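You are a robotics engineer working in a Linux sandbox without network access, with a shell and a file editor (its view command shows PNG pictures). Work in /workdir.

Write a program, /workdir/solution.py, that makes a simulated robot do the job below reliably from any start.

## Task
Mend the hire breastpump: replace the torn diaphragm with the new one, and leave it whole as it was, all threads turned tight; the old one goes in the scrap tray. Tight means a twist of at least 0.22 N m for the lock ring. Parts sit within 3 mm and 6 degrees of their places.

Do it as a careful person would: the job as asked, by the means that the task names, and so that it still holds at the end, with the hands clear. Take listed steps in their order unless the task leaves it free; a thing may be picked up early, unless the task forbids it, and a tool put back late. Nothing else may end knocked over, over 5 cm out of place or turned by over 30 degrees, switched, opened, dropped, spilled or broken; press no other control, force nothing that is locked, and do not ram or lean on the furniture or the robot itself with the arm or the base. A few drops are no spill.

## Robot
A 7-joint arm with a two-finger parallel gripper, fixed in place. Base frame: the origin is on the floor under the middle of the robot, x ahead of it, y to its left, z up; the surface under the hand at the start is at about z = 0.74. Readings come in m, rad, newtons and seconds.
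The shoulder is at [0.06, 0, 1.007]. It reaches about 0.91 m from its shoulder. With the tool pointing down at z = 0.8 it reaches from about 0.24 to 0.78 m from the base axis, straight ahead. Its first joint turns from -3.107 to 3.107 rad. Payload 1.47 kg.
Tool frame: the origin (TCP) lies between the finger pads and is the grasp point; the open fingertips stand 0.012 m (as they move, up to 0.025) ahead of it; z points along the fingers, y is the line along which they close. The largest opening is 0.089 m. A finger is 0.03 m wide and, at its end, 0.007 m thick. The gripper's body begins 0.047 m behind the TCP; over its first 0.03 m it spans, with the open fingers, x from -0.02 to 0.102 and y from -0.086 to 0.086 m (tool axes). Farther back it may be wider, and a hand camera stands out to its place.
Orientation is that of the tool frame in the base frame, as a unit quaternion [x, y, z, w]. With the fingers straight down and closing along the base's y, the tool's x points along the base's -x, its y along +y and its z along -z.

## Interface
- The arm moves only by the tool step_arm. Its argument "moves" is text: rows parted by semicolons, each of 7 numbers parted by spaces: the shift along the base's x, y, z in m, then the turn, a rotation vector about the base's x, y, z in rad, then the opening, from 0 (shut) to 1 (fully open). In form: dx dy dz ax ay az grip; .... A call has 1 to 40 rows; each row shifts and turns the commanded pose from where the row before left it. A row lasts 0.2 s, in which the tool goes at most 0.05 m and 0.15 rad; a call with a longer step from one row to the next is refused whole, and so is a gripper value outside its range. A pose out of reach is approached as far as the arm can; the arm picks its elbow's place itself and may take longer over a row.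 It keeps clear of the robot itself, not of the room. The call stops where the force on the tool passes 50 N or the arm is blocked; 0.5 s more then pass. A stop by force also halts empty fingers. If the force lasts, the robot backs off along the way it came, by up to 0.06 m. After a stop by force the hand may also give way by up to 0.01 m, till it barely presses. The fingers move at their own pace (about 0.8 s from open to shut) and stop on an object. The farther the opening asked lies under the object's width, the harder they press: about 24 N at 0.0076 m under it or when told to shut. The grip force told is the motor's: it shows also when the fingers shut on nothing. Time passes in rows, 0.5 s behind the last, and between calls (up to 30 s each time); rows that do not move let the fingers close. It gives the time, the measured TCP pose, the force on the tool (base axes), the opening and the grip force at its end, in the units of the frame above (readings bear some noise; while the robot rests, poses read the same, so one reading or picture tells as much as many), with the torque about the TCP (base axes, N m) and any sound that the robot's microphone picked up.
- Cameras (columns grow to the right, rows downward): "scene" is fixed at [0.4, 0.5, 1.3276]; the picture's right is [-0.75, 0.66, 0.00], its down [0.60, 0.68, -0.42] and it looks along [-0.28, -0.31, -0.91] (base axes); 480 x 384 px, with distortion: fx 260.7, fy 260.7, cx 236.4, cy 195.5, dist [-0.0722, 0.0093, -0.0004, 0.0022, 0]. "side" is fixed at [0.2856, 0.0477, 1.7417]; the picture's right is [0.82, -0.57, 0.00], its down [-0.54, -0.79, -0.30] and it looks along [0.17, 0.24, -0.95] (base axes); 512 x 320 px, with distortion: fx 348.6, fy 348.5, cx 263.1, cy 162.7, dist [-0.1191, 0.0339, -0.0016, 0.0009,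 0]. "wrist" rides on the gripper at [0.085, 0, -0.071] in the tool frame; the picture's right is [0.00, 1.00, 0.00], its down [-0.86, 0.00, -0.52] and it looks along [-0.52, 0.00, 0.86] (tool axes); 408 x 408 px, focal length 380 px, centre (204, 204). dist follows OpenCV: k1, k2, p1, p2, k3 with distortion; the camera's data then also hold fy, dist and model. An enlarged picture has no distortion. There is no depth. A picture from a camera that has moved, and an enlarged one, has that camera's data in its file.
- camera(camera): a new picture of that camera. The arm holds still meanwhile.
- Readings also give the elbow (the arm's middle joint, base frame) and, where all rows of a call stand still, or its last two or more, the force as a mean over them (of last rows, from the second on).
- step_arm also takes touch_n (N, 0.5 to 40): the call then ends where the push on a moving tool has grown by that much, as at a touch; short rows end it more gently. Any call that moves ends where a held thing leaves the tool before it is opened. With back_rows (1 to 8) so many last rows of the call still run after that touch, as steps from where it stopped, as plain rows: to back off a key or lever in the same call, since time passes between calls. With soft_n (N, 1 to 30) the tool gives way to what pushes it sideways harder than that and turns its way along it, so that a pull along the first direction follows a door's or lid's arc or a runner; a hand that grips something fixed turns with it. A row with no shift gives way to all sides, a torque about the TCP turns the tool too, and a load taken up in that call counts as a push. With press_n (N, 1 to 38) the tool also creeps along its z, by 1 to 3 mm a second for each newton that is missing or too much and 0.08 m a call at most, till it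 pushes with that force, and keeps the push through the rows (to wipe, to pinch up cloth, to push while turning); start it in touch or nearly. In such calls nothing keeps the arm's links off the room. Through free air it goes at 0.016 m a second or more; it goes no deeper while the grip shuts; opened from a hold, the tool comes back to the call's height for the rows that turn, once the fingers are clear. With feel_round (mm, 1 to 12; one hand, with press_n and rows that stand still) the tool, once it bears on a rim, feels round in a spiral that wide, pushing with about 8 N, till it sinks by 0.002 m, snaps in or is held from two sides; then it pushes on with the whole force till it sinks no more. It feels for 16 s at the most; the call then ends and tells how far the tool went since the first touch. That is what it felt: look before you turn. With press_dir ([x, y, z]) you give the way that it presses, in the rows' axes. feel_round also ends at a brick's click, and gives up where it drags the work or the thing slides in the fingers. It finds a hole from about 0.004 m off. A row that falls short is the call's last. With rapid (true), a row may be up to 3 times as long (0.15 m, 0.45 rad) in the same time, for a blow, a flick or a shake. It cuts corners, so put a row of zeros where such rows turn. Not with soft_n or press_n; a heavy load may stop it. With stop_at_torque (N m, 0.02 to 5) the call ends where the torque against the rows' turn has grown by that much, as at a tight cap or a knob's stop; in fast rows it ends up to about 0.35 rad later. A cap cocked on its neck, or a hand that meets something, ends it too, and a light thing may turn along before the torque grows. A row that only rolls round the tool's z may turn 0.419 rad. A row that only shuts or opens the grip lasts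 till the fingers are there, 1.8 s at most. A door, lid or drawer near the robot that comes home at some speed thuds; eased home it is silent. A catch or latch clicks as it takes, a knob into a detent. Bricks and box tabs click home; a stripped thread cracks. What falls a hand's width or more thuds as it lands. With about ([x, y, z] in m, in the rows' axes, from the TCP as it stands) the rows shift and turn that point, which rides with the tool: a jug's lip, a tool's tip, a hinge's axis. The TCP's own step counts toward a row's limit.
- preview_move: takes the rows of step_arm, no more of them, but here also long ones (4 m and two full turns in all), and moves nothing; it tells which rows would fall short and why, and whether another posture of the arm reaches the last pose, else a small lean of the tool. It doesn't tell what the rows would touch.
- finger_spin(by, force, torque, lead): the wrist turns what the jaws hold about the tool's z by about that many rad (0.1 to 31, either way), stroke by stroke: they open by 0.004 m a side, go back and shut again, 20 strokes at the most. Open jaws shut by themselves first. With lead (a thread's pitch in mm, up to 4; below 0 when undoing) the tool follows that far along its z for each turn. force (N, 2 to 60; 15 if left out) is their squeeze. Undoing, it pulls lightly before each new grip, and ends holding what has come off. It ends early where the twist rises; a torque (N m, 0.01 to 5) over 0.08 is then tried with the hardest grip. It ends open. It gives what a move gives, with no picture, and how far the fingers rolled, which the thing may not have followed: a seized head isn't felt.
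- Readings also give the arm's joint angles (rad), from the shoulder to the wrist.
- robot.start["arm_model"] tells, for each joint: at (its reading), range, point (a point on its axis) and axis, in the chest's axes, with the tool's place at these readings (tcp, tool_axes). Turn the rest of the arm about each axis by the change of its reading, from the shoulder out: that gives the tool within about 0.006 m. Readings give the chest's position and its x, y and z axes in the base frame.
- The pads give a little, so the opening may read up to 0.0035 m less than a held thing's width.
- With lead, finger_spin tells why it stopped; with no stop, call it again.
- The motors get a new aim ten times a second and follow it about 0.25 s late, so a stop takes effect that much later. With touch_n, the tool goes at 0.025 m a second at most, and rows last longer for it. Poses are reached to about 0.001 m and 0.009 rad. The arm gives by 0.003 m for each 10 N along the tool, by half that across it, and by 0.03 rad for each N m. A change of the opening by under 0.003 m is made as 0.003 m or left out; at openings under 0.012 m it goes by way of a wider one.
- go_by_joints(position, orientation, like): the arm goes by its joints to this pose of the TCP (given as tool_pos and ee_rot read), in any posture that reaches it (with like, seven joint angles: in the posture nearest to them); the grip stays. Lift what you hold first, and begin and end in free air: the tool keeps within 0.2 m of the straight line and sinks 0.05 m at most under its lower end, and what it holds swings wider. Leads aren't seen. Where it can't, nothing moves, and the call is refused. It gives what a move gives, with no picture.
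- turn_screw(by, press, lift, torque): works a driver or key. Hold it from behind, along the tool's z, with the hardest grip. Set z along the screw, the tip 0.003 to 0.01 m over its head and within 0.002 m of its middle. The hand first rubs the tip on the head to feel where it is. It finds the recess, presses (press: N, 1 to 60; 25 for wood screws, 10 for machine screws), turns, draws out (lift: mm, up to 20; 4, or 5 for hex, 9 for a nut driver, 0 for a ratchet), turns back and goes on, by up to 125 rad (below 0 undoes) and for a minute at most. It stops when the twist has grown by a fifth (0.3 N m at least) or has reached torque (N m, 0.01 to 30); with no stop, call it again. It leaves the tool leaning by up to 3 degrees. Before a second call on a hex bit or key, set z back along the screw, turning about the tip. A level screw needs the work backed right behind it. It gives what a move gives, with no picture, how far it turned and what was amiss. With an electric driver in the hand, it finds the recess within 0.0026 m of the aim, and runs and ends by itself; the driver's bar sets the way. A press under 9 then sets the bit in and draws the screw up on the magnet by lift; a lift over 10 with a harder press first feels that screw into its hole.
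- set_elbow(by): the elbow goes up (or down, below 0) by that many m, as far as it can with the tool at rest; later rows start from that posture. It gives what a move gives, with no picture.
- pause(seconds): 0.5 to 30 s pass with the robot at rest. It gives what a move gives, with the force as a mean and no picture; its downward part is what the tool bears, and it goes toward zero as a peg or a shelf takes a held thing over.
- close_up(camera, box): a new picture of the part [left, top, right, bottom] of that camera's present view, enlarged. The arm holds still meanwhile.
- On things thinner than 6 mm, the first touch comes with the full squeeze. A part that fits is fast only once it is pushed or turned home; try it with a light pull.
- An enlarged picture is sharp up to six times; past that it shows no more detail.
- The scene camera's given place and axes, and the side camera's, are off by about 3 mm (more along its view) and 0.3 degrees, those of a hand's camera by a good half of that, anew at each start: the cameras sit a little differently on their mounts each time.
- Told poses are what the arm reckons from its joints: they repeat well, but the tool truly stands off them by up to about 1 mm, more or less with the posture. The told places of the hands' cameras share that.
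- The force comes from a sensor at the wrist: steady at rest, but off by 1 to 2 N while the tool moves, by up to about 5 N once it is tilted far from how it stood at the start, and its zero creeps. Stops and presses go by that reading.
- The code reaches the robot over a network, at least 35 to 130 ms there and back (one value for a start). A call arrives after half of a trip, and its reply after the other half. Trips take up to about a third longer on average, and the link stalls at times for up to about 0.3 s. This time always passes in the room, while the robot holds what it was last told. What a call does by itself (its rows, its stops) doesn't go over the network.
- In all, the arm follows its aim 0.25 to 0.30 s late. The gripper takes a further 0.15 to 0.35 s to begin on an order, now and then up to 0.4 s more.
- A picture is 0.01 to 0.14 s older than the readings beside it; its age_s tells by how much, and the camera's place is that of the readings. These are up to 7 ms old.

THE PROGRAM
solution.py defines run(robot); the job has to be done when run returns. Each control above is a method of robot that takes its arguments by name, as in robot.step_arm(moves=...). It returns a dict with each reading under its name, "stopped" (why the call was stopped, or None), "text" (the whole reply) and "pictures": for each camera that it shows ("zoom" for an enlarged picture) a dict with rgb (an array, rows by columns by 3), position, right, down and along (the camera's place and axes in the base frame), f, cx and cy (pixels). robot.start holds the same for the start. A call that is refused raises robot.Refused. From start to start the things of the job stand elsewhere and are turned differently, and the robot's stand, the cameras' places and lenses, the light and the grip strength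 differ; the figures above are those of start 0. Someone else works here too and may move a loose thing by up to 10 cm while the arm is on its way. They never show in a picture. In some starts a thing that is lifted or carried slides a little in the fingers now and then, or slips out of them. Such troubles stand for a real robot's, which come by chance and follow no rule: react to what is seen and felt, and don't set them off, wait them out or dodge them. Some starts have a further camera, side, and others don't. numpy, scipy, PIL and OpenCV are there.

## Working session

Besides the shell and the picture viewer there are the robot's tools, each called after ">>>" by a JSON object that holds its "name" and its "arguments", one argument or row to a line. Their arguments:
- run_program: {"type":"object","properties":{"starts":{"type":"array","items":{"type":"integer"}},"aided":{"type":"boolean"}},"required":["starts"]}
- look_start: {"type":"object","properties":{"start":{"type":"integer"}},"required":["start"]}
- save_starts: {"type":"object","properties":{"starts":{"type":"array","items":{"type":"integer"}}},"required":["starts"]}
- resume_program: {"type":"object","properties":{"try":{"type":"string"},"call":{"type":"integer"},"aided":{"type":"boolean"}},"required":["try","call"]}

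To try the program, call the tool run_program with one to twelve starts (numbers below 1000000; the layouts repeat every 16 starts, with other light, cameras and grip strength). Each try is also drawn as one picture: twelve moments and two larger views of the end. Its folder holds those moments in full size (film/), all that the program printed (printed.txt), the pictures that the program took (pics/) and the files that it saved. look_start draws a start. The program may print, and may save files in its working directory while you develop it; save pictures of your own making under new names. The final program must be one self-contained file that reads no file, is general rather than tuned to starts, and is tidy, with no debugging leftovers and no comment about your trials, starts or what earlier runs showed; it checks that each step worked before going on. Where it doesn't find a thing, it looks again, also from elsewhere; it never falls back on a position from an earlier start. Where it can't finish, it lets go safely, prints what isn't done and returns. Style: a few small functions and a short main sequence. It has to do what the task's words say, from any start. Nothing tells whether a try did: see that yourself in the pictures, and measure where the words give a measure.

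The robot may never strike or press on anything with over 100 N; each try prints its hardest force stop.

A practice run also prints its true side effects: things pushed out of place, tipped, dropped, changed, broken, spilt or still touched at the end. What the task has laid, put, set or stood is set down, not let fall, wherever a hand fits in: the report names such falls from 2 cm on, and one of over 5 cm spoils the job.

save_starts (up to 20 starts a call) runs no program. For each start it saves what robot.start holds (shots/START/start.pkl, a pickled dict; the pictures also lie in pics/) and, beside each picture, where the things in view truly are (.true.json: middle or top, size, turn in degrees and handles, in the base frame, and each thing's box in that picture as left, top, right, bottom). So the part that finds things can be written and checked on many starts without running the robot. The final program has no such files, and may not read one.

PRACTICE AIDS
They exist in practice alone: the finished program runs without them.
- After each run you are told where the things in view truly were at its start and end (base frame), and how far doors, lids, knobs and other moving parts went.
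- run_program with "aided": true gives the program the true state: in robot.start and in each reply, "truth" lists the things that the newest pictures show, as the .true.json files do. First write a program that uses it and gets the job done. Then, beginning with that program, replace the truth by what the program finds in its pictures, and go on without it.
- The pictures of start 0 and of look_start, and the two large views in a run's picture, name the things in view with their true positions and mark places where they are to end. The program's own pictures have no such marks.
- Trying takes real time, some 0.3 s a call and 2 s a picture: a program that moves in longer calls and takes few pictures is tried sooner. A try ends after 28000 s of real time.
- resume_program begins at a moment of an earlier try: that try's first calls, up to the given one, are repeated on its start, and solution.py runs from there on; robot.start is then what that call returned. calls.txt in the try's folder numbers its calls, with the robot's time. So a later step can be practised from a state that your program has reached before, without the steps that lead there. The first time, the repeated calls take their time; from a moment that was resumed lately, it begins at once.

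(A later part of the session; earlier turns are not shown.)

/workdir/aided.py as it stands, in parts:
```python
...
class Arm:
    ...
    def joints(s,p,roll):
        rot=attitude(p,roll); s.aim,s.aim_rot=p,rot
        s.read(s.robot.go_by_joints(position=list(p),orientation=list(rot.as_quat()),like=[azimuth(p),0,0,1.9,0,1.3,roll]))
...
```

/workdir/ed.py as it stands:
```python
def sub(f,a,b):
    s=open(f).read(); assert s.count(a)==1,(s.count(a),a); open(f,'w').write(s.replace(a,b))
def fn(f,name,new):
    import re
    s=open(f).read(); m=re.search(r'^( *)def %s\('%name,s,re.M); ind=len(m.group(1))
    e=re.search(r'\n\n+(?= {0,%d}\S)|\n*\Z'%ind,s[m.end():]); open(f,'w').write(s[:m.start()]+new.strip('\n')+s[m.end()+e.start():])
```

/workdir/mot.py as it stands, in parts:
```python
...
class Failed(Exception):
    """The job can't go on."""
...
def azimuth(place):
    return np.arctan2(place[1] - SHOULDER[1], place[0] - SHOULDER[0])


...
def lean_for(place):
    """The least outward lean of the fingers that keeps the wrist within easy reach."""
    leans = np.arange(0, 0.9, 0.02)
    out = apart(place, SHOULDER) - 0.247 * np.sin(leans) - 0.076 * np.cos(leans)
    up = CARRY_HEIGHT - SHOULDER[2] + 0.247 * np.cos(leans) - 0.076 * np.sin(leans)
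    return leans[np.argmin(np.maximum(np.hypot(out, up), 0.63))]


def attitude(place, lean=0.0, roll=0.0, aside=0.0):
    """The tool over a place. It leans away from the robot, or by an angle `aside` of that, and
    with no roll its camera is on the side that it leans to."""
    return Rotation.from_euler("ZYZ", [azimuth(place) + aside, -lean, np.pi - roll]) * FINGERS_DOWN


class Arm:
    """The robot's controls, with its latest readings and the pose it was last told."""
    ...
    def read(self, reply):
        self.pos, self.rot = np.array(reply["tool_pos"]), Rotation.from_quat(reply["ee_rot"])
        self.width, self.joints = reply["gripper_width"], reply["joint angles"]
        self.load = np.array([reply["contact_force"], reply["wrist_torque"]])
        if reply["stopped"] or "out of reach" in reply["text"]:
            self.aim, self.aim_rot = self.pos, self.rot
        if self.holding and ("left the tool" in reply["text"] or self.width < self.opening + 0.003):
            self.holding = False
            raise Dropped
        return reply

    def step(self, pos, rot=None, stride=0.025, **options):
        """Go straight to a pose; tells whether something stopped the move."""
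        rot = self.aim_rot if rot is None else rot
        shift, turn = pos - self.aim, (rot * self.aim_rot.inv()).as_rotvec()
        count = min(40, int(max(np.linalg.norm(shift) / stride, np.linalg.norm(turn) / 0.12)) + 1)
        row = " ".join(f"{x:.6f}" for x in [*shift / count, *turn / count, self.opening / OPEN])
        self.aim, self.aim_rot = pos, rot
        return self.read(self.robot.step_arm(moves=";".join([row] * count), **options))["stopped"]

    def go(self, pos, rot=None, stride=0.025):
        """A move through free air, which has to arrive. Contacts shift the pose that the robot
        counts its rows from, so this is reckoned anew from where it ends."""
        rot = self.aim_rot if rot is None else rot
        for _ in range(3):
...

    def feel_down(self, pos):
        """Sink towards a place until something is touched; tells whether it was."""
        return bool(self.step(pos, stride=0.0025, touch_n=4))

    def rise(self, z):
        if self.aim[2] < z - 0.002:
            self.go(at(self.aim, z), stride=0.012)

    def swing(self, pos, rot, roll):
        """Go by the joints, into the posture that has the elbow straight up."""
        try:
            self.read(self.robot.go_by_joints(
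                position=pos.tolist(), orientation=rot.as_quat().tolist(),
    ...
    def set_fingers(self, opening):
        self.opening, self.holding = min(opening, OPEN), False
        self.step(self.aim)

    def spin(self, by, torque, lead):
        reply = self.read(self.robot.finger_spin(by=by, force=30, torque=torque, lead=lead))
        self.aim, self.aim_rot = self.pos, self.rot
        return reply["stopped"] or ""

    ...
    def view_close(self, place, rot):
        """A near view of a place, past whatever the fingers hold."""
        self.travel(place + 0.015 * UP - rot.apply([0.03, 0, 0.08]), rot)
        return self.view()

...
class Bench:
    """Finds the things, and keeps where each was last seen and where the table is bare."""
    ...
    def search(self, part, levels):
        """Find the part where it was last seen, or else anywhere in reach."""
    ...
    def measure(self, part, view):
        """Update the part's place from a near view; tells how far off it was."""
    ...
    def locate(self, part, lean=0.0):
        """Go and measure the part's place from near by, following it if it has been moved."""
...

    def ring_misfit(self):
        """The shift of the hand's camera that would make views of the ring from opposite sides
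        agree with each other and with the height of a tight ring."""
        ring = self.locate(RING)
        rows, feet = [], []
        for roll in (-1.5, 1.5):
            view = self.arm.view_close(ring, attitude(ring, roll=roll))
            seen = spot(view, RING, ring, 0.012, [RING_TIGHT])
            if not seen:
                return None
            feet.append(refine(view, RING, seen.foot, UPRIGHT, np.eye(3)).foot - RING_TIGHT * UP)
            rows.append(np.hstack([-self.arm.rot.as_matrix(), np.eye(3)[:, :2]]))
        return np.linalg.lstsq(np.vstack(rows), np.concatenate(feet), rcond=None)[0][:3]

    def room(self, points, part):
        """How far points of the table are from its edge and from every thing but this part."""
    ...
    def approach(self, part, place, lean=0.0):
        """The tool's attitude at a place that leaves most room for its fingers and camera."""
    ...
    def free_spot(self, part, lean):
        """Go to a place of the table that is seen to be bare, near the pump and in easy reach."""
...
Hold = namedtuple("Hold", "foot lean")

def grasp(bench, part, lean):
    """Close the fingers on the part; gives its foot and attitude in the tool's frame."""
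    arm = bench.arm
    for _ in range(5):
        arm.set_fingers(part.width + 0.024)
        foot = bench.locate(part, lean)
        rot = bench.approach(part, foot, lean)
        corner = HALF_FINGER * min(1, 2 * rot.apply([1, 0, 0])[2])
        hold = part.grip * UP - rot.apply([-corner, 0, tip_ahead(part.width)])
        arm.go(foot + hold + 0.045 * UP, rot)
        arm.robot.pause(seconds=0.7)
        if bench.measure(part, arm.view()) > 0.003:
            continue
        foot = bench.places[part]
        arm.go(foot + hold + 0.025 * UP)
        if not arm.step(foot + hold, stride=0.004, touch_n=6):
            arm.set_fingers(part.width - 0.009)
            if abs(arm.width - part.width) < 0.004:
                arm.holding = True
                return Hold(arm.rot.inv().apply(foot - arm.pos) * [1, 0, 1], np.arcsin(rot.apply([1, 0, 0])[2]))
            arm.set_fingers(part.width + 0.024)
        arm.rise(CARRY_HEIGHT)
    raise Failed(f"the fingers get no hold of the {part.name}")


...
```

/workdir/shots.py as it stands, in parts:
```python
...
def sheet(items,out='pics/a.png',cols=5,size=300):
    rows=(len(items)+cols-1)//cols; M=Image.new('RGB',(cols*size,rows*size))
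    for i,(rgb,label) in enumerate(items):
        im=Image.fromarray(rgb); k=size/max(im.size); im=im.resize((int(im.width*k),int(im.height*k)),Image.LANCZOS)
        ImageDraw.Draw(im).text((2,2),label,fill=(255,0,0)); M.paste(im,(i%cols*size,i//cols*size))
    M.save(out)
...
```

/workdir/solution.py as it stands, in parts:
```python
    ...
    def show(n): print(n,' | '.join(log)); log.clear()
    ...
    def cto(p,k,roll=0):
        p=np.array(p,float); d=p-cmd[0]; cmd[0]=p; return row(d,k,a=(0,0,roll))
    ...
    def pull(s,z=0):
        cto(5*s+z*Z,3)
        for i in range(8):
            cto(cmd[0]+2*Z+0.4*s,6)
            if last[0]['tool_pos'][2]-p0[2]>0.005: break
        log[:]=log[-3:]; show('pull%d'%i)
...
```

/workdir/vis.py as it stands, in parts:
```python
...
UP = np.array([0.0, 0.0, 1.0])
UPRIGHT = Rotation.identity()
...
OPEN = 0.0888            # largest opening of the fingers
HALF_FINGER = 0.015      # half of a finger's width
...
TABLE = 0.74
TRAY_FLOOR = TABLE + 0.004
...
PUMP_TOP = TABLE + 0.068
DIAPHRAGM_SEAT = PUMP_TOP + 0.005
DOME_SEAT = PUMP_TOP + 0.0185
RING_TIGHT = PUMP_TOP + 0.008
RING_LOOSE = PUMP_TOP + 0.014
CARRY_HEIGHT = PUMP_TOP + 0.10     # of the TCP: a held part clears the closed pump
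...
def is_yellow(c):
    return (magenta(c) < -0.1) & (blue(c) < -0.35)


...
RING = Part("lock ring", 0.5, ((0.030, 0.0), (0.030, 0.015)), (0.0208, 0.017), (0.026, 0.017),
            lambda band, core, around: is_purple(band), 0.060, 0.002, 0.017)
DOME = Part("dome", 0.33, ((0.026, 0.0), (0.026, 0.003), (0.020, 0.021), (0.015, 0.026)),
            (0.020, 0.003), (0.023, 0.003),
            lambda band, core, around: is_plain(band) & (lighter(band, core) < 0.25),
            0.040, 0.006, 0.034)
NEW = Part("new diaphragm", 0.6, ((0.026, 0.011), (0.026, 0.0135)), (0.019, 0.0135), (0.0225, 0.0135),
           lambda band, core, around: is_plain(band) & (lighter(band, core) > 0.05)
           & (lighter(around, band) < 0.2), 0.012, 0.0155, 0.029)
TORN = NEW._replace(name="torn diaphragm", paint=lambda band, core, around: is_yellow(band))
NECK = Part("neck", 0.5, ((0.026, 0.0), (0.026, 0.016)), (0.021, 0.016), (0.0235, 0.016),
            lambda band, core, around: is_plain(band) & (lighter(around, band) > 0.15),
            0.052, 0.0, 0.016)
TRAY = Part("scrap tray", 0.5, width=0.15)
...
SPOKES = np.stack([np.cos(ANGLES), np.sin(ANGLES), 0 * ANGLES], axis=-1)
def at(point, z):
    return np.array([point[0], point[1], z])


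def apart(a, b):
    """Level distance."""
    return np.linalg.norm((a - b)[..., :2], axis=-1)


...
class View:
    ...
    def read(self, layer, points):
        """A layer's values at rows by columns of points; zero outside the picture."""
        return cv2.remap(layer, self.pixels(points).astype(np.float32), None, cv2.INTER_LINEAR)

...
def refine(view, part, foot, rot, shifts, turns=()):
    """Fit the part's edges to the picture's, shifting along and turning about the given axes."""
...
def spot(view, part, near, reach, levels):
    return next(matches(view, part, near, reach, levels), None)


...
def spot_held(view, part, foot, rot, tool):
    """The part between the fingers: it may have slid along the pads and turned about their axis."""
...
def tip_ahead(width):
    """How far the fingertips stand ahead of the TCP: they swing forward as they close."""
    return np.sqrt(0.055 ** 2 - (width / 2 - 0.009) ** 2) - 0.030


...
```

>>> {"name": "resume_program", "arguments": {
  "try": "025_start7",
  "call": 50,
  "aided": true
}}

```text
start 7: the program ran to its end; ended at 150 s after 9 calls; force stops 0; side effects: hp dome is still touched; picture: runs/038_start7/film.png
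truly, at the start (base frame, m): hire breastpump middle [0.44, 0.005, 0.782], turned -33.0 degrees; new diaphragm middle [0.729, 0.263, 0.754], turned -160.0 degrees; pump dome middle [0.446, 0.015, 0.843], turned -33.0 degrees; lock ring middle [0.446, 0.015, 0.824], turned -33.0 degrees; torn diaphragm middle [0.446, 0.015, 0.827], turned -33.0 degrees; scrap top [0.55, -0.36, 0.744], turned -90.0 degrees
truly, at the end (base frame, m): hire breastpump middle [0.44, 0.005, 0.782], turned -33.0 degrees; new diaphragm middle [0.729, 0.263, 0.754], turned -160.0 degrees; pump dome middle [0.446, 0.014, 0.863], turned -33.0 degrees; lock ring middle [0.446, 0.225, 0.748], turned -4.0 degrees; torn diaphragm middle [0.446, 0.016, 0.837], turned -31.0 degrees; scrap top [0.55, -0.36, 0.744], turned -90.0 degrees; leaflet middle [0.769, -0.142, 0.873], turned -102.0 degrees; scrap tray middle [0.55, -0.36, 0.754], turned -90.0 degrees
pull2 p[0.1,-1.6,0.2] F[1.6,9.7,-3.7] T0.00 d[0,-1,16] t1/1 y-32/-32 | p[0.1,-1.6,1.0] F[2.4,10.0,-5.3] T0.01 d[0,-1,16] t1/1 y-32/-32 | p[0.5,-2.4,6.3] F[-0.7,9.4,1.7] T-0.01 d[1,0,19] t1/7 y-33/-33
on p[0.7,-3.8,11.2] F[-1.3,9.5,2.9] T0.00 d[0,-1,22] t1/14 y-33/-32 | p[0.6,-5.6,16.0] F[-0.6,7.9,3.0] T0.03 d[0,-2,25] t1/20 y-33/-32 | p[1.4,-8.2,20.7] F[-1.1,6.4,3.5] T0.02 d[0,-2,27] t1/26 y-33/-31 | p[1.2,-10.8,24.9] F[-0.4,5.0,3.7] T0.01 d[0,-3,29] t0/32 y-33/-29
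lift p[-0.1,-0.6,19.5] F[0.5,-0.1,0.1] T0.00 d[0,-2,26] t0/24 y-33/-31
```

>>> {"name": "resume_program", "arguments": {
  "try": "025_start2",
  "call": 50,
  "aided": true
}}

```text
start 2: the program ran to its end; ended at 149 s after 10 calls; force stops 0; side effects: hp dome is still touched; picture: runs/039_start2/film.png
truly, at the start (base frame, m): hire breastpump middle [0.438, 0.241, 0.782], turned -17.0 degrees; new diaphragm middle [0.186, 0.479, 0.754], turned -67.0 degrees; pump dome middle [0.442, 0.252, 0.843], turned -17.0 degrees; lock ring middle [0.442, 0.253, 0.824], turned -17.0 degrees; torn diaphragm middle [0.442, 0.252, 0.827], turned -17.0 degrees; scrap top [0.714, 0.205, 0.744], turned -45.0 degrees; scrap tray middle [0.714, 0.205, 0.754], turned -45.0 degrees
truly, at the end (base frame, m): hire breastpump middle [0.438, 0.241, 0.782], turned -17.0 degrees; new diaphragm middle [0.186, 0.479, 0.754], turned -67.0 degrees; pump dome middle [0.441, 0.251, 0.863], turned -17.0 degrees; lock ring middle [0.253, 0.342, 0.748], turned 53.0 degrees; torn diaphragm middle [0.442, 0.252, 0.828], turned -17.0 degrees; scrap top [0.714, 0.205, 0.744], turned -45.0 degrees; scrap tray middle [0.714, 0.205, 0.754], turned -45.0 degrees; leaflet middle [0.677, 0.529, 0.873], turned -47.0 degrees
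pull3 p[0.7,-1.6,1.0] F[-1.5,7.8,-4.9] T0.02 d[0,0,16] t1/1 y-17/-17 | p[0.7,-1.6,2.1] F[-0.9,8.2,-5.1] T0.04 d[0,0,16] t1/1 y-17/-17 | p[1.5,-2.6,7.5] F[-3.1,6.3,1.6] T0.04 d[0,-1,19] t1/8 y-17/-18
on p[2.6,-3.4,10.9] F[-3.3,5.7,2.1] T0.06 d[1,-1,21] t1/12 y-17/-18 | p[3.9,-5.6,15.7] F[-2.6,4.9,2.9] T0.04 d[2,-2,24] t0/19 y-17/-18 | p[5.0,-7.5,19.6] F[-1.8,4.3,2.5] T0.03 d[3,-3,26] t0/25 y-17/-18 | p[6.2,-11.6,22.2] F[0.0,0.1,0.2] T0.00 d[6,-11,38] t0/0 y-17/-17
lift p[-0.9,-1.3,20.1] F[-0.2,0.4,0.2] T0.00 d[-1,-1,35] t0/0 y-17/-17
```

```bash
cd /workdir; cat base3.txt exp0.txt > solution.py; cat >> solution.py <<'E'
    pull(Y)
    cto(7*Y+13*Z,6)
    for x in (4,9,0,-4,-9): cto(3*Y+13*Z+x*X,3)
    show('on')
    cto(15*Z,4); show('lift')
E
```

```text
(no output)
```

>>> {"name": "resume_program", "arguments": {
  "try": "025_start7",
  "call": 50,
  "aided": true
}}

```text
start 7: the program ran to its end; ended at 150 s after 11 calls; force stops 0; side effects: hp dome is still touched; picture: runs/040_start7/film.png
truly, at the start (base frame, m): hire breastpump middle [0.44, 0.005, 0.782], turned -33.0 degrees; new diaphragm middle [0.729, 0.263, 0.754], turned -160.0 degrees; pump dome middle [0.446, 0.015, 0.843], turned -33.0 degrees; lock ring middle [0.446, 0.015, 0.824], turned -33.0 degrees; torn diaphragm middle [0.446, 0.015, 0.827], turned -33.0 degrees; scrap top [0.55, -0.36, 0.744], turned -90.0 degrees
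truly, at the end (base frame, m): hire breastpump middle [0.44, 0.005, 0.782], turned -33.0 degrees; new diaphragm middle [0.729, 0.263, 0.754], turned -160.0 degrees; pump dome middle [0.446, 0.014, 0.859], turned -33.0 degrees; lock ring middle [0.446, 0.225, 0.748], turned -4.0 degrees; torn diaphragm middle [0.447, 0.015, 0.831], turned -42.0 degrees; scrap top [0.55, -0.36, 0.744], turned -90.0 degrees; leaflet middle [0.769, -0.142, 0.873], turned -102.0 degrees; scrap tray middle [0.55, -0.36, 0.754], turned -90.0 degrees
pull2 p[0.1,-1.6,0.2] F[2.0,9.8,-3.8] T-0.01 d[0,-1,16] t1/1 y-32/-32 | p[0.1,-1.6,1.0] F[2.8,10.1,-5.4] T0.00 d[0,-1,16] t1/1 y-32/-32 | p[0.6,-2.4,6.2] F[-0.6,9.7,1.4] T0.01 d[0,0,19] t1/7 y-32/-33
on p[0.8,-4.4,13.4] F[-0.9,6.6,1.9] T-0.02 d[0,-1,23] t0/16 y-33/-32 | p[2.7,-3.0,12.0] F[-3.2,0.7,0.4] T0.01 d[1,0,22] t1/14 y-33/-35 | p[9.2,-3.5,12.9] F[0.1,-0.1,-0.1] T0.00 d[9,-4,25] t0/8 y-33/-42 | p[0.6,-2.9,12.7] F[0.4,-0.4,-0.3] T0.01 d[0,-3,25] t0/8 y-33/-42 | p[-3.7,-3.0,12.7] F[0.4,-0.3,-0.1] T0.01 d[-4,-3,25] t0/8 y-33/-42 | p[-8.3,-3.7,12.4] F[0.3,0.0,0.0] T0.00 d[-9,-4,25] t0/8 y-33/-42
lift p[0.3,-0.5,14.7] F[0.5,-0.2,-0.2] T0.00 d[-1,-1,28] t0/8 y-33/-42
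```

>>> {"name": "resume_program", "arguments": {
  "try": "025_start2",
  "call": 50,
  "aided": true
}}

```text
start 2: the program ran to its end; ended at 151 s after 12 calls; force stops 0; side effects: hp dome is still touched; picture: runs/041_start2/film.png
truly, at the start (base frame, m): hire breastpump middle [0.438, 0.241, 0.782], turned -17.0 degrees; new diaphragm middle [0.186, 0.479, 0.754], turned -67.0 degrees; pump dome middle [0.442, 0.252, 0.843], turned -17.0 degrees; lock ring middle [0.442, 0.253, 0.824], turned -17.0 degrees; torn diaphragm middle [0.442, 0.252, 0.827], turned -17.0 degrees; scrap top [0.714, 0.205, 0.744], turned -45.0 degrees; scrap tray middle [0.714, 0.205, 0.754], turned -45.0 degrees
truly, at the end (base frame, m): hire breastpump middle [0.438, 0.241, 0.782], turned -17.0 degrees; new diaphragm middle [0.186, 0.479, 0.754], turned -67.0 degrees; pump dome middle [0.44, 0.252, 0.857], turned -17.0 degrees; lock ring middle [0.253, 0.342, 0.748], turned 53.0 degrees; torn diaphragm middle [0.442, 0.254, 0.832], turned -25.0 degrees; scrap top [0.714, 0.205, 0.744], turned -45.0 degrees; scrap tray middle [0.714, 0.205, 0.754], turned -45.0 degrees; leaflet middle [0.677, 0.529, 0.873], turned -47.0 degrees
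pull3 p[0.7,-1.6,1.0] F[-1.5,7.8,-4.9] T0.02 d[0,0,16] t1/1 y-17/-17 | p[0.7,-1.7,2.4] F[-0.3,8.5,-6.5] T0.04 d[0,0,16] t1/1 y-17/-17 | p[1.3,-2.5,7.0] F[-3.3,6.6,1.1] T0.04 d[0,-1,19] t1/7 y-17/-18
on p[2.5,-4.2,13.0] F[-2.0,4.6,1.9] T0.03 d[1,0,22] t1/15 y-17/-18 | p[4.0,-1.4,11.8] F[-0.2,0.2,0.4] T0.00 d[2,-1,20] t0/12 y-17/-20 | p[7.9,1.7,11.7] F[0.1,0.4,0.1] T0.01 d[8,0,23] t0/11 y-17/-25 | p[-0.2,-3.4,11.7] F[0.2,0.2,0.1] T0.00 d[0,-5,23] t0/11 y-17/-25 | p[-2.3,-5.4,11.4] F[0.0,0.2,0.0] T0.01 d[-3,-7,23] t0/11 y-17/-25 | p[-7.1,-8.4,11.6] F[0.0,0.5,0.1] T0.01 d[-7,-10,23] t0/11 y-17/-25
lift p[-1.4,-0.9,13.9] F[0.2,0.2,0.1] T0.00 d[-2,-2,25] t0/11 y-17/-25
```

```bash
cd /workdir; cat base3.txt exp0.txt > solution.py; cat >> solution.py <<'E'
    pull(Y)
    for x in (4,9,0,-4,-9): cto(4*Y+7*Z+x*X,3)
    show('on')
    cto(15*Z,4); show('lift')
E
```

```text
(no output)
```

>>> {"name": "resume_program", "arguments": {
  "try": "025_start7",
  "call": 50,
  "aided": true
}}

```text
start 7: the program ran to its end; ended at 148 s after 10 calls; force stops 0; side effects: hp dome is still touched; picture: runs/042_start7/film.png
truly, at the start (base frame, m): hire breastpump middle [0.44, 0.005, 0.782], turned -33.0 degrees; new diaphragm middle [0.729, 0.263, 0.754], turned -160.0 degrees; pump dome middle [0.446, 0.015, 0.843], turned -33.0 degrees; lock ring middle [0.446, 0.015, 0.824], turned -33.0 degrees; torn diaphragm middle [0.446, 0.015, 0.827], turned -33.0 degrees; scrap top [0.55, -0.36, 0.744], turned -90.0 degrees
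truly, at the end (base frame, m): hire breastpump middle [0.44, 0.005, 0.782], turned -33.0 degrees; new diaphragm middle [0.729, 0.263, 0.754], turned -160.0 degrees; pump dome middle [0.447, 0.014, 0.858], turned -33.0 degrees; lock ring middle [0.446, 0.225, 0.748], turned -4.0 degrees; torn diaphragm middle [0.447, 0.014, 0.828], turned -33.0 degrees; scrap top [0.55, -0.36, 0.744], turned -90.0 degrees; leaflet middle [0.769, -0.142, 0.873], turned -102.0 degrees; scrap tray middle [0.55, -0.36, 0.754], turned -90.0 degrees
pull2 p[0.1,-1.6,0.2] F[1.8,9.7,-3.7] T0.00 d[0,-1,16] t1/1 y-32/-32 | p[0.1,-1.6,1.0] F[2.5,10.1,-5.3] T0.02 d[0,-1,16] t1/1 y-32/-32 | p[0.4,-2.4,6.2] F[-0.5,9.7,1.5] T-0.01 d[1,0,19] t1/7 y-33/-33
on p[2.0,-1.8,5.7] F[-4.4,5.7,1.5] T0.02 d[1,0,18] t1/6 y-33/-34 | p[3.3,-1.3,4.7] F[-10.9,6.7,3.2] T0.06 d[1,0,17] t1/5 y-32/-36 | p[0.8,-5.3,6.3] F[0.3,0.2,0.2] T-0.01 d[0,-4,22] t0/0 y-33/-33 | p[-3.0,-5.0,6.3] F[0.2,-0.2,-0.2] T-0.01 d[-4,-4,22] t0/0 y-33/-33 | p[-8.5,-4.9,6.3] F[0.3,-0.3,-0.1] T0.00 d[-9,-4,22] t0/0 y-33/-33
lift p[0.6,-1.2,14.2] F[0.6,-0.2,0.1] T-0.01 d[0,0,30] t0/0 y-33/-33
```

>>> {"name": "resume_program", "arguments": {
  "try": "025_start2",
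  "call": 50,
  "aided": true
}}

```text
start 2: the program ran to its end; ended at 148 s after 11 calls; force stops 0; side effects: hp dome is still touched; picture: runs/043_start2/film.png
truly, at the start (base frame, m): hire breastpump middle [0.438, 0.241, 0.782], turned -17.0 degrees; new diaphragm middle [0.186, 0.479, 0.754], turned -67.0 degrees; pump dome middle [0.442, 0.252, 0.843], turned -17.0 degrees; lock ring middle [0.442, 0.253, 0.824], turned -17.0 degrees; torn diaphragm middle [0.442, 0.252, 0.827], turned -17.0 degrees; scrap top [0.714, 0.205, 0.744], turned -45.0 degrees; scrap tray middle [0.714, 0.205, 0.754], turned -45.0 degrees
truly, at the end (base frame, m): hire breastpump middle [0.438, 0.241, 0.782], turned -17.0 degrees; new diaphragm middle [0.186, 0.479, 0.754], turned -67.0 degrees; pump dome middle [0.44, 0.252, 0.858], turned -20.0 degrees; lock ring middle [0.253, 0.342, 0.748], turned 53.0 degrees; torn diaphragm middle [0.44, 0.252, 0.841], turned -20.0 degrees; scrap top [0.714, 0.205, 0.744], turned -45.0 degrees; scrap tray middle [0.714, 0.205, 0.754], turned -45.0 degrees; leaflet middle [0.677, 0.529, 0.873], turned -47.0 degrees
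pull3 p[0.6,-1.6,1.1] F[-1.0,7.6,-4.8] T0.02 d[0,0,16] t1/1 y-17/-17 | p[0.7,-1.6,2.1] F[-0.2,7.9,-5.3] T0.04 d[0,0,16] t1/1 y-17/-17 | p[1.1,-2.5,7.2] F[-2.8,6.2,1.2] T0.01 d[0,-1,19] t1/7 y-17/-17
on p[2.2,-1.2,5.8] F[-4.6,0.8,1.2] T0.01 d[1,-1,18] t0/4 y-17/-19 | p[4.4,1.0,6.1] F[-9.4,-1.0,4.4] T-0.01 d[2,1,16] t7/7 y-19/-19 | p[2.0,-1.9,7.1] F[0.3,3.9,0.7] T0.04 d[2,1,17] t7/7 y-19/-19 | p[0.9,-2.8,8.0] F[3.6,6.9,0.5] T0.04 d[2,1,17] t6/6 y-19/-19 | p[-2.5,-4.8,10.5] F[4.1,7.7,3.3] T0.01 d[0,0,16] t2/2 y-20/-20
lift p[-1.2,-0.3,14.1] F[0.2,0.3,0.3] T0.00 d[0,0,17] t0/1 y-20/-20
```

```bash
cd /workdir; cat base3.txt exp0.txt > solution.py; cat >> solution.py <<'E'
    cto(5*Y,3); cto(8*Y+15*Z,40)
    for x in (4,9,0,-4,-9): cto(7*Y+15*Z+x*X,3)
    show('on')
    cto(15*Z,4); show('lift'); robot.camera(camera='wrist')
    cto(22*Z,4); robot.camera(camera='wrist')
E
```

```text
(no output)
```

>>> {"name": "resume_program", "arguments": {
  "try": "025_start7",
  "call": 50,
  "aided": true
}}

```text
start 7: the program ran to its end; ended at 153 s after 11 calls; force stops 0; side effects: hp dome is still touched; picture: runs/044_start7/film.png
truly, at the start (base frame, m): hire breastpump middle [0.44, 0.005, 0.782], turned -33.0 degrees; new diaphragm middle [0.729, 0.263, 0.754], turned -160.0 degrees; pump dome middle [0.446, 0.015, 0.843], turned -33.0 degrees; lock ring middle [0.446, 0.015, 0.824], turned -33.0 degrees; torn diaphragm middle [0.446, 0.015, 0.827], turned -33.0 degrees; scrap top [0.55, -0.36, 0.744], turned -90.0 degrees
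truly, at the end (base frame, m): hire breastpump middle [0.44, 0.004, 0.782], turned -33.0 degrees; new diaphragm middle [0.729, 0.263, 0.754], turned -160.0 degrees; pump dome middle [0.447, 0.013, 0.866], turned -33.0 degrees; lock ring middle [0.446, 0.225, 0.748], turned -4.0 degrees; torn diaphragm middle [0.447, 0.014, 0.831], turned -42.0 degrees; scrap top [0.55, -0.36, 0.744], turned -90.0 degrees; leaflet middle [0.769, -0.142, 0.873], turned -102.0 degrees; scrap tray middle [0.55, -0.36, 0.754], turned -90.0 degrees
on p[0.2,-1.4,0.0] F[-1.0,8.3,0.6] T-0.03 d[0,0,16] t0/0 y-33/-33 | p[0.7,-7.1,17.2] F[-0.3,4.5,2.1] T0.00 d[0,-1,25] t0/20 y-33/-32 | p[3.2,-6.3,16.3] F[-2.1,3.8,2.0] T0.03 d[1,-1,24] t1/19 y-33/-35 | p[9.6,-7.9,17.0] F[-1.7,1.5,2.5] T0.01 d[9,-7,29] t1/8 y-33/-42 | p[0.9,-8.3,15.8] F[0.2,-0.2,0.0] T0.00 d[0,-7,28] t0/8 y-33/-42 | p[-3.1,-7.8,15.5] F[0.5,-0.2,0.0] T0.01 d[-4,-7,28] t0/8 y-33/-42 | p[-7.9,-8.6,15.6] F[0.4,-0.1,0.1] T0.00 d[-9,-8,28] t0/8 y-33/-42
lift p[0.6,-1.2,16.0] F[0.1,-0.4,-0.1] T0.00 d[0,-1,28] t0/8 y-33/-42
```

>>> {"name": "resume_program", "arguments": {
  "try": "025_start2",
  "call": 50,
  "aided": true
}}

```text
start 2: the program ran to its end; ended at 151 s after 11 calls; force stops 0; side effects: hp dome is still touched; picture: runs/045_start2/film.png
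truly, at the start (base frame, m): hire breastpump middle [0.438, 0.241, 0.782], turned -17.0 degrees; new diaphragm middle [0.186, 0.479, 0.754], turned -67.0 degrees; pump dome middle [0.442, 0.252, 0.843], turned -17.0 degrees; lock ring middle [0.442, 0.253, 0.824], turned -17.0 degrees; torn diaphragm middle [0.442, 0.252, 0.827], turned -17.0 degrees; scrap top [0.714, 0.205, 0.744], turned -45.0 degrees; scrap tray middle [0.714, 0.205, 0.754], turned -45.0 degrees
truly, at the end (base frame, m): hire breastpump middle [0.438, 0.241, 0.782], turned -17.0 degrees; new diaphragm middle [0.186, 0.479, 0.754], turned -67.0 degrees; pump dome middle [0.44, 0.251, 0.867], turned -17.0 degrees; lock ring middle [0.253, 0.342, 0.748], turned 53.0 degrees; torn diaphragm middle [0.442, 0.252, 0.828], turned -20.0 degrees; scrap top [0.714, 0.205, 0.744], turned -45.0 degrees; scrap tray middle [0.714, 0.205, 0.754], turned -45.0 degrees; leaflet middle [0.677, 0.529, 0.873], turned -47.0 degrees
on p[0.4,-0.6,-0.1] F[-4.0,6.0,0.8] T0.00 d[0,0,16] t0/0 y-17/-17 | p[2.7,-5.8,16.9] F[-1.4,4.1,2.1] T0.02 d[1,-1,23] t1/17 y-17/-17 | p[5.3,-4.4,16.3] F[-0.7,2.7,1.3] T0.02 d[3,-1,23] t1/16 y-17/-22 | p[10.3,-2.4,15.7] F[0.1,0.2,-0.1] T0.00 d[10,-2,31] t1/0 y-17/-20 | p[2.2,-7.9,15.7] F[-0.1,0.5,0.3] T0.00 d[2,-7,31] t1/0 y-17/-20 | p[-1.2,-9.1,15.4] F[0.0,0.6,-0.1] T0.00 d[-2,-9,31] t1/0 y-17/-20 | p[-5.3,-11.9,15.7] F[0.2,0.5,0.1] T0.00 d[-5,-12,31] t1/0 y-17/-20
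lift p[-1.8,-0.9,15.7] F[-0.3,0.3,0.1] T0.00 d[-2,-1,31] t1/0 y-17/-20
```

```bash
cd /workdir; ls runs/044_start7/pics; python3 - <<'E'
import glob,numpy as np,shots
from PIL import Image
shots.sheet([(np.array(Image.open(f).convert('RGB')),f) for r in ('044_start7','045_start2') for f in sorted(glob.glob(f'runs/{r}/pics/*wrist.png'))[-2:]],cols=4,size=330)
E
```

```text
074_wrist.json
074_wrist.png
076_wrist.json
076_wrist.png
```

View /workdir/pics/a.png

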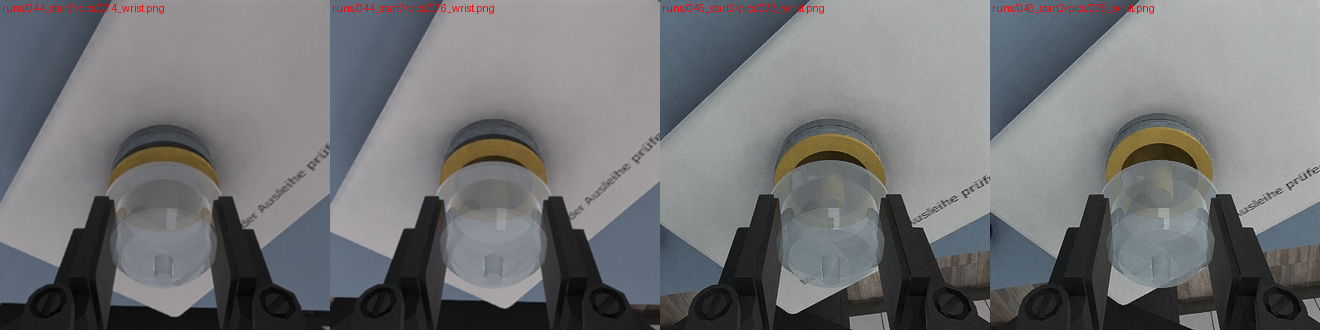

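```bash
cd /workdir && ./sm '02[2-5]*'; ./lg 025_start7 "## set_down new" 75
```

```text
022_start12 j3=1.1 ^ ^ ^ Gr Lt Gd peel . Lt Gt Lt Gn Lt Gd Lt Gd Lt Gd Lt Gr Lt tighten
022_start3 j3=1.0 ^ ^ ^ Gr Lt Gd peel . Lt Gt Lt Gn DROP#98 ^ Gn DROP#114 ^ Gn Lt feel Gd Lt Lt Lt Lt
022_start4 j3=0.7 ^ ^ ^ Gr Lt Gd peel . Lt Gt Lt Gn Lt feel Gd Lt Gr Lt tighten
022_start5 j3=0.5 ^ ^ ^ REFUSED#12
023_start0 j3=0.9 ^ ^ ^ Gr Lt Gd peel . . . Lt Gt Lt Gn Lt Gd Lt Gr Lt feel tighten
023_start1 j3=0.9 ^ ^ ^ ^ Gr Lt Gd peel . Lt Gt Lt Gn Lt Gd Lt Gr Lt feel tighten
023_start3 j3=1.0 ^ ^ ^ ^ Gr Lt Lt Lt Lt Lt
023_start5 j3=2.2 ^ ^ ^ ^ ^ NONE ^ Gr Lt Gd peel . Lt Gt Lt Gn Lt feel feel Lt Gd NONE NONE ^ Lt Gr Lt feel tighten
023_start7 j3=0.5 ^ ^ ^ ^ Gr Lt Gd peel . Lt Gt Lt Gn NONE NONE ^ Lt feel Gd Lt Gr Lt feel Gr Lt feel feel Gr Lt feel feel tighten
023_start8 j3=2.0 ^ ^ ^ ^ NONE ^ Gr Lt Gd peel . Lt Gt Lt Gn NONE NONE ^ Lt feel Gd Lt Gr Lt tighten
025_start2 j3=0.8 ^ ^ ^ ^ ^ Gr Lt Gd peel . Lt Lt Lt Lt
025_start3 j3=2.1 ^ ^ ^ ^ Gr Lt Gd peel . Lt Gt Lt Gn Lt Gd Lt Gr L notouch tighten
025_start5 j3=2.4 ^ ^ ^ ^ ^ NONE ^ Gr Lt Gd peel . Lt Gt Lt Gn Lt Gd ^ Lt Gr L notouch tighten
025_start6 j3=2.0 ^ ^ ^ Gr
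025_start7 j3=0.4 ^ ^ ^ ^ Gr Lt Gd peel . . . . . . . . Lt Gt Lt Gn Lt t t t t t t Lt t Gd Lt Gr L notouch tighten
025_start8 j3=0.8 ^ ^ ^ ^ NONE ^ Gr Lt Gd peel . Lt Gt Lt Gn Lt Gd Lt Gr L notouch tighten
## set_down new d neck
133  t272 [.7287,.261,.907] F[.4,-.1,-.6] w.0125/25 j[.3 .1 . ]
  new d [.729,.263,.881] tilt0 yaw-160 rel[-2.  -1.7 25.9]
134  t276 [.4056,.0113,.9079] F[-.1,.2,-.2] w.0125/25 j[ . -.  .]
  new d [.406,.012,.882] tilt0 yaw-179 rel[-2.6 -.8 25.8]
135  t277 [.4054,.0109,.8996] F[.3,-.1,-.1] w.0125/24 j[ . -.  .]
  new d [.406,.012,.873] tilt0 yaw-179 rel[-2.7 -1.  26.5]
    > spot neck .88 err[-1.3 -1.4  . ] tilt0
## lower 
137  t278 [.4463,.0129,.8955] F[.0,-.1,-.2] w.0125/24 j[ . -.  .]
  new d [.447,.014,.869] tilt0 yaw-179 rel[-2.5 -1.1 26.4]
138 {'touch_n': 4} t282 [.4468,.0132,.8594] F[.0,.2,.4] w.0125/24 j[ . -.  .] STOP:stopped in row 17: touch
  new d [.448,.014,.833] tilt1 yaw-179 rel[-2.1 -.7 26.4]
139  t283 [.4467,.0133,.8593] F[-3.1,.0,6.3]T[-.01,.04,-.03] w.0125/25 j[ . -.  .]
140  t285 [.4461,.0137,.862] F[.2,-.2,.2] w.0125/25 j[ . -.  .]
  new d [.447,.014,.836] tilt1 yaw-179 rel[-2.2 -.4 25.9]
141 {'touch_n': 4} t286 [.447,.0142,.859] F[.1,-.1,.1] w.0125/24 j[ . -.  .] STOP:stopped in row 4: touch
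  new d [.448,.015,.833] tilt1 yaw-179 rel[-2.  -.9 25.9]
142  t288 [.446,.0145,.8558] F[.3,.1,-.1] w.0125/25 j[ . -.  .]
  new d [.447,.015,.83] tilt1 yaw-179 rel[-2.  -.7 25.7]
143  t289 [.4471,.0149,.8621] F[-.1,.1,.0] w.0125/25 j[ . -.  .]
  new d [.448,.015,.836] tilt1 yaw-179 rel[-2.3 -.1 26. ]
144 {'touch_n': 4} t290 [.4469,.0149,.8593] F[-.1,-.1,.1] w.0125/24 j[ . -.  .] STOP:stopped in row 3: touch
  new d [.448,.016,.833] tilt1 yaw-179 rel[-2.1 -1.1 26.2]
145  t292 [.4469,.0147,.8592] F[-3.4,-.5,6.3]T[.05,.02,.02] w.0125/25 j[ . -.  .]
146  t293 [.4459,.0139,.8621] F[.1,-.1,-.1] w.0125/25 j[ . -.  .]
  new d [.447,.015,.836] tilt1 yaw-179 rel[-2.1 -1.1 26. ]
147 {'touch_n': 4} t295 [.4466,.0139,.8589] F[-.1,-.1,-.1] w.0125/24 j[ . -.  .] STOP:stopped in row 4: touch
  new d [.447,.015,.833] tilt1 yaw-179 rel[-2.7 -1.  25.8]
148  t296 [.4465,.0141,.8589] F[-3.1,.0,6.3]T[-.02,.05,-.02] w.0125/25 j[ . -.  .]
149  t298 [.4469,.0149,.8617] F[.6,-.4,-.1] w.0125/25 j[ . -.  .]
  new d [.447,.015,.835] tilt1 yaw-179 rel[-2.8 -.1 26.5]
150 {'touch_n': 4} t299 [.4472,.0147,.8593] F[.2,.1,.3] w.0125/24 j[ . -.  .] STOP:stopped in row 3: touch
  new d [.448,.015,.833] tilt1 yaw-179 rel[-2.1 -.3 26.2]
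151  t300 [.4471,.0146,.8593] F[-4.0,-.1,6.9]T[-.02,.08,.01] w.0125/25 j[ . -.  .]
152  t302 [.4474,.0153,.862] F[.1,-.1,.1] w.0125/25 j[ . -.  .]
  new d [.448,.016,.836] tilt2 yaw-179 rel[-2.7 -.6 25.9]
153 {'touch_n': 4} t303 [.4477,.0156,.861] F[.0,-.4,.0] w.0125/24 j[ . -.  .] STOP:stopped in row 3: touch
  new d [.449,.016,.835] tilt2 yaw-179 rel[-2.  -.3 26. ]
154  t304 [.4476,.0155,.8608] F[-3.3,-.6,6.3]T[.06,.03,.02] w.0125/25 j[ . -.  .]
155  t306 [.4476,.0144,.8634] F[.4,.2,.3] w.0125/25 j[ . -.  .]
  new d [.448,.015,.837] tilt2 yaw-179 rel[-2.7 -.7 26.3]
156 {'touch_n': 4} t307 [.4473,.0146,.8595] F[.1,-.1,.2] w.0125/25 j[ . -.  .] STOP:stopped in row 4: touch
  new d [.448,.015,.834] tilt2 yaw-179 rel[-2.3 -.5 25.4]
157  t308 [.4472,.0145,.8594] F[-3.2,-.2,6.4]T[.02,.04,.0] w.0125/24 j[ . -.  .]
158  t310 [.4474,.0138,.8622] F[.4,-.1,.3] w.0125/25 j[ . -. -.]
  new d [.448,.015,.836] tilt2 yaw-179 rel[-2.4 -1.1 26.1]
159  t312 [.447,.0139,.9082] F[.1,-.3,-.3] w.0125/25 j[ . -. -.]
  new d [.448,.015,.882] tilt2 yaw-179 rel[-2.  -1.  26.1]
160  t313 [.4063,.0119,.8992] F[.2,-.3,.0] w.0125/25 j[ . -. -.]
  new d [.407,.013,.873] tilt2 yaw-179 rel[-2.4 -1.  26.1]
    > spot neck .89 err[-1.3 -1.3  . ] tilt0
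## lower 
162  t314 [.4466,.0141,.8955] F[.4,-.2,.1] w.0125/24 j[ . -. -.]
  new d [.447,.015,.87] tilt2 yaw-179 rel[-2.5 -.8 25.4]
163 {'touch_n': 4} t318 [.4465,.014,.8585] F[.0,.2,-.1] w.0125/25 j[ . -. -.] STOP:stopped in row 17: touch
  new d [.447,.015,.832] tilt2 yaw-179 rel[-2.5 -.9 26.4]
164  t319 [.4464,.0142,.8584] F[-3.4,.3,6.3]T[-.07,.01,-.03] w.0125/24 j[ . -.  .]
165  t321 [.4453,.0147,.8609] F[.5,.0,.1] w.0125/25 j[ . -.  .]
  new d [.446,.015,.835] tilt3 yaw-179 rel[-2.5 -.4 25.8]
166 {'touch_n': 4} t322 [.4454,.0147,.8543] F[.5,.2,.0] w.0125/25 j[ . -.  .] STOP:stopped in row 5: touch
  new d [.446,.015,.828] tilt0 yaw-179 rel[-2.7 -.4 26.2]
167  t324 [.4454,.0147,.8544] F[.4,-.1,.1] w.0320/0 j[ . -.  .]
168  t325 [.4447,.0148,.8994] F[.3,-.2,.1] w.0320/0 j[ . -.  .]
169  t326 [.4149,.0128,.9086] F[.5,-.3,.1] w.0320/0 j[ . -.  .]
    > spot new d .98 err[-.6 -.6 -.5] tilt0
## grasp dome
171  t328 [.4153,.0128,.9087] F[.5,-.1,.1] w.0640/0 j[ . -.  .]
172  t330 [.4185,-.184,.9079] F[.5,-.2,.1] w.0640/0 j[-.2 -.3  . ]
173  t332 [.4184,-.1832,.8344] F[.1,.2,.3] w.0640/0 j[-.2 -.3  . ]
    > spot dome .57 err[-1.9 -1.5  . ] tilt0
175  t333 [.4456,-.1968,.8153] F[.6,.1,.3] w.0640/0 j[-.2 -.3 -. ]
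176 pause{'seconds': .7} t334 [.4451,-.1965,.8152] F[.5,.0,.0] w.0640/0 j[-.2 -.3 -. ]
    > spot dome .66 err[-1.6 -1.3  . ] tilt0
178  t335 [.4448,-.1964,.7945] F[.1,-.1,.2] w.0640/0 j[-.2 -.2 -.1]
```

```bash
cd /workdir && cp mot.py mot_025.py && python3 - <<'E'
from ed import *
f='mot.py'
sub(f,'''        self.load = np.array([reply["contact_force"], reply["wrist_torque"]])\n''','')
fn(f,'step','''
    def step(self, pos, rot=None, stride=0.025, **options):
        """Go straight to a pose; tells whether something stopped the move."""
        rot = self.aim_rot if rot is None else rot
        shift, turn = pos - self.aim, (rot * self.aim_rot.inv()).as_rotvec()
        last_joint = self.joints[6] + azimuth(pos) - azimuth(self.aim) - turn[2]
        if abs(turn[2]) > 1 and abs(last_joint) > np.pi:  # past its end: turn the other way round
            turn *= 1 - 2 * np.pi / np.linalg.norm(turn)
        count = min(40, int(max(np.linalg.norm(shift) / stride, np.linalg.norm(turn) / 0.12)) + 1)
        row = " ".join(f"{x:.6f}" for x in [*shift / count, *turn / count, self.opening / OPEN])
        self.aim, self.aim_rot = pos, rot
        return self.read(self.robot.step_arm(moves=";".join([row] * count), **options))["stopped"]
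''')
fn(f,'feel_down','''
    def feel_down(self, pos):
        """Sink towards a place until something is touched; tells how far above it the tool ends."""
        self.step(pos, stride=0.0025, touch_n=4)
        return self.pos[2] - pos[2]

    def feel_in(self):
        """Ease the held part off the rim that it bears on, and push it lightly home."""
        self.step(self.aim, press_n=8, press_dir=[0, 0, -1], feel_round=4)
        self.aim = self.pos
        self.step(self.aim + 0.002 * UP)
''')
fn(f,'ring_misfit','''
    def ring_misfit(self):
        """The shift of the hand's camera that would make views of the ring from opposite sides
        agree with each other and with the height of a tight ring."""
        ring = self.locate(RING)
        rows, feet = [], []
        for roll in (-1.5, 1.5):
            view = self.arm.view_close(ring, attitude(ring, roll=roll))
            seen = spot(view, RING, ring, 0.012, [RING_TIGHT])
            if not seen:
                return np.full(3, np.inf)
            feet.append(refine(view, RING, seen.foot, UPRIGHT, np.eye(3)).foot - RING_TIGHT * UP)
            rows.append(np.hstack([-self.arm.rot.as_matrix(), np.eye(3)[:, :2]]))
        return np.linalg.lstsq(np.vstack(rows), np.concatenate(feet), rcond=None)[0][:3]
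''')
s=open(f).read(); s=s[:s.index('def grasp(')]+'''def grasp(bench, part, lean=0.0):
    """Close the fingers on the part, after a last look that it is still there."""
    arm = bench.arm
    for _ in range(5):
        arm.set_fingers(part.width + 0.024)
        foot = bench.locate(part, lean)
        rot = bench.approach(part, foot, lean)
        slope = rot.apply([1, 0, 0])[2]
        lowest_corner = [-HALF_FINGER * min(1, 2 * slope), 0, tip_ahead(part.width)]
        over_foot = part.grip * UP - rot.apply(lowest_corner)
        arm.go(foot + over_foot + 0.045 * UP, rot)
        arm.robot.pause(seconds=0.7)
        if bench.measure(part, arm.view()) > 0.003:
            continue
        foot = bench.places[part]
        arm.go(foot + over_foot + 0.025 * UP)
        if arm.feel_down(foot + over_foot) < 0.007:
            arm.set_fingers(part.width - 0.009)
            if abs(arm.width - part.width) < 0.004:
                arm.holding = True
                return Hold(arm.rot.inv().apply(foot - arm.pos) * [1, 0, 1], np.arcsin(slope))
            arm.set_fingers(part.width + 0.024)
        arm.rise(CARRY_HEIGHT)
    raise Failed(f"the fingers get no hold of the {part.name}")


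def unscrew(bench):
    if not any("come off" in bench.arm.spin(by=-22, torque=1.0, lead=-3) for _ in range(3)):
        raise Failed("the lock ring doesn't come off")


def peel(bench):
    """Lift the gripped dome off the torn diaphragm, which tends to cling to it. Drawn up at a
    slant, the diaphragm drags on the neck's wall and parts on that side; a shift across that
    slant then twists its other edge free."""
    arm = bench.arm
    seat, rot = arm.pos, arm.aim_rot
    front, side, _ = rot.as_matrix().T
    near_edge = bench.places[DOME] + 0.006 * UP + 0.0252 * SPOKES[SPOKES @ front > 0.9]
    for way in (side, -side) * 4:
        arm.step(seat + 0.005 * way, stride=0.002)
        arm.step(seat + 0.008 * way + 0.015 * UP, stride=0.0004)
        arm.step(seat + 0.006 * way + 0.015 * UP - 0.0085 * front, stride=0.0015)
        arm.go(seat + 0.022 * UP, rot, stride=0.003)
        view = arm.view()
        if is_yellow(view.read(view.colours, near_edge[None])).mean() > 0.8:
            return
        arm.feel_down(seat)
    raise Failed("the torn diaphragm sticks to the dome")


def check_ring_hold(arm, hold):
    """How the ring sits in the fingers, taken anew from a picture if it has slid."""
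    upright = arm.rot * Rotation.from_rotvec([0, np.pi - hold.lean, 0])
    seen = spot_held(arm.view(), RING, arm.pos + arm.rot.apply(hold.foot), upright, arm.rot)
    foot, axis = arm.rot.inv().apply([seen.foot - arm.pos, seen.rot.apply(UP)])
    now = Hold(foot * [1, 0, 1], np.arcsin(axis[0]))
    slid = np.linalg.norm(now.foot - hold.foot) > 0.002 or abs(now.lean - hold.lean) > 0.07
    return now if slid and seen.score > RING.sure else hold


def set_down(bench, part, hold, base, z):
    """Carry the held part to its base, or to a free spot of the table, and let go of it there."""
    arm = bench.arm
    for attempt in range(4):
        arm.rise(CARRY_HEIGHT)
        goal = at(bench.locate(base, hold.lean), z) if base else bench.free_spot(part, hold.lean)
        if part is RING:
            hold = check_ring_hold(arm, hold)
        rot = bench.approach(base or part, goal, hold.lean)
        pos = goal - rot.apply(hold.foot)
        arm.go(pos + 0.042 * UP, rot)
        # The ring is let go just above its thread, to settle there by itself.
        arm.feel_down(pos + (0.0045 if base is DOME else -0.012) * UP)
        if {NECK: 0.003, DOME: 0.0065}.get(base, np.inf) < arm.pos[2] - pos[2] < 0.02:
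            arm.feel_in()
        # A wrong height means that the pump was moved or, if not, that the part has slid.
        leeway = 0.0035 if base in (NECK, NEW) and not attempt else 0.012
        if abs(arm.pos[2] - pos[2]) < leeway:
            arm.set_fingers(part.width + 0.02)
            bench.places[part] = goal
            arm.rise(arm.aim[2] + 0.045)
            return goal
    raise Failed(f"the {part.name} doesn't go into its place")


def move(bench, part, base=None, z=TABLE, within=np.inf, loosen=None):
    """Take a part to its base, or to a free spot of the table, and see that it stands there.
    `loosen` frees it where it sits on the pump."""
    arm = bench.arm
    for _ in range(8):
        try:
            hold = grasp(bench, part, lean_for(bench.places[base]) if base else 0.0)
            if loosen and bench.places[part][2] > PUMP_TOP:
                loosen(bench)
            goal = set_down(bench, part, hold, base, z)
        except Dropped:
            levels = {TABLE, PUMP_TOP, z, bench.places[part][2]}
            bench.places[part] = at(arm.pos, TABLE)
            arm.set_fingers(OPEN)
            bench.search(part, levels)
            continue
        foot = bench.locate(part)
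        if apart(foot, bench.locate(TRAY) if base is TRAY else goal) < within:
            return
    raise Failed(f"the {part.name} doesn't stay in its place")


def let_go(arm):
    """Put whatever is held down on what is below it, and take the hand away."""
    if arm.holding:
        arm.holding = False
        arm.feel_down(at(arm.aim, TABLE))
    arm.set_fingers(arm.width + 0.02)
    arm.step(at(arm.aim, max(arm.aim[2], CARRY_HEIGHT)), stride=0.012)


# ---------------------------------------------------------------- the job

def survey(bench):
    """Find the things, and set the hand's camera right on the ring."""
    bench.search(NEW, [TABLE])
    bench.search(TRAY, [TABLE])
    bench.search(RING, [RING_TIGHT])
    for _ in range(3):
        misfit = bench.ring_misfit()
        if np.linalg.norm(misfit) < 0.008:
            bench.arm.camera_shift = misfit
            break
    ring = bench.locate(RING)
    bench.places.update({TORN: at(ring, DIAPHRAGM_SEAT), DOME: at(ring, DOME_SEAT)})


def screw_on(bench):
    """Put the ring back and turn it until it is tight, and as low as it was."""
    arm = bench.arm
    for _ in range(3):
        move(bench, RING, DOME, RING_LOOSE, within=0.005, loosen=unscrew)
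        grasp(bench, RING)
        arm.holding = False
        tight = any("rose to the torque" in arm.spin(by=25, torque=0.35, lead=3) for _ in range(3))
        arm.set_fingers(OPEN)
        arm.rise(CARRY_HEIGHT)
        bench.places[RING] = at(bench.places[RING], RING_TIGHT)
        if tight and np.linalg.norm(bench.ring_misfit()) < 0.002:
            return
    raise Failed("the lock ring doesn't go tight")


def run(robot):
    bench = Bench(Arm(robot))
    steps = [
        ("find the things", lambda: survey(bench)),
        ("take off the lock ring", lambda: move(bench, RING, loosen=unscrew)),
        ("take off the dome", lambda: move(bench, DOME, loosen=peel)),
        ("scrap the torn diaphragm", lambda: move(bench, TORN, TRAY, TRAY_FLOOR, within=0.03)),
        ("seat the new diaphragm", lambda: move(bench, NEW, NECK, DIAPHRAGM_SEAT, within=0.003)),
        ("put the dome back", lambda: move(bench, DOME, NEW, DOME_SEAT, within=0.002)),
        ("screw the lock ring tight", lambda: screw_on(bench)),
    ]
    for number, (_, step) in enumerate(steps):
        try:
            step()
        except (Failed, robot.Refused) as trouble:
            print(f"Stopped: {trouble}. Not done:", ", ".join(name for name, _ in steps[number:]))
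            let_go(bench.arm)
            return
    bench.arm.step(bench.arm.aim + 0.08 * UP)
    print("The pump is mended.")
'''
open(f,'w').write(s)
sub('vis.py','TORN = NEW._replace(name="torn diaphragm", paint=lambda band, core, around: is_yellow(band))','TORN = NEW._replace(name="torn diaphragm", sure=0.4, paint=lambda band, *_: is_yellow(band))')
E
./mk
```

```text
(no output)
```

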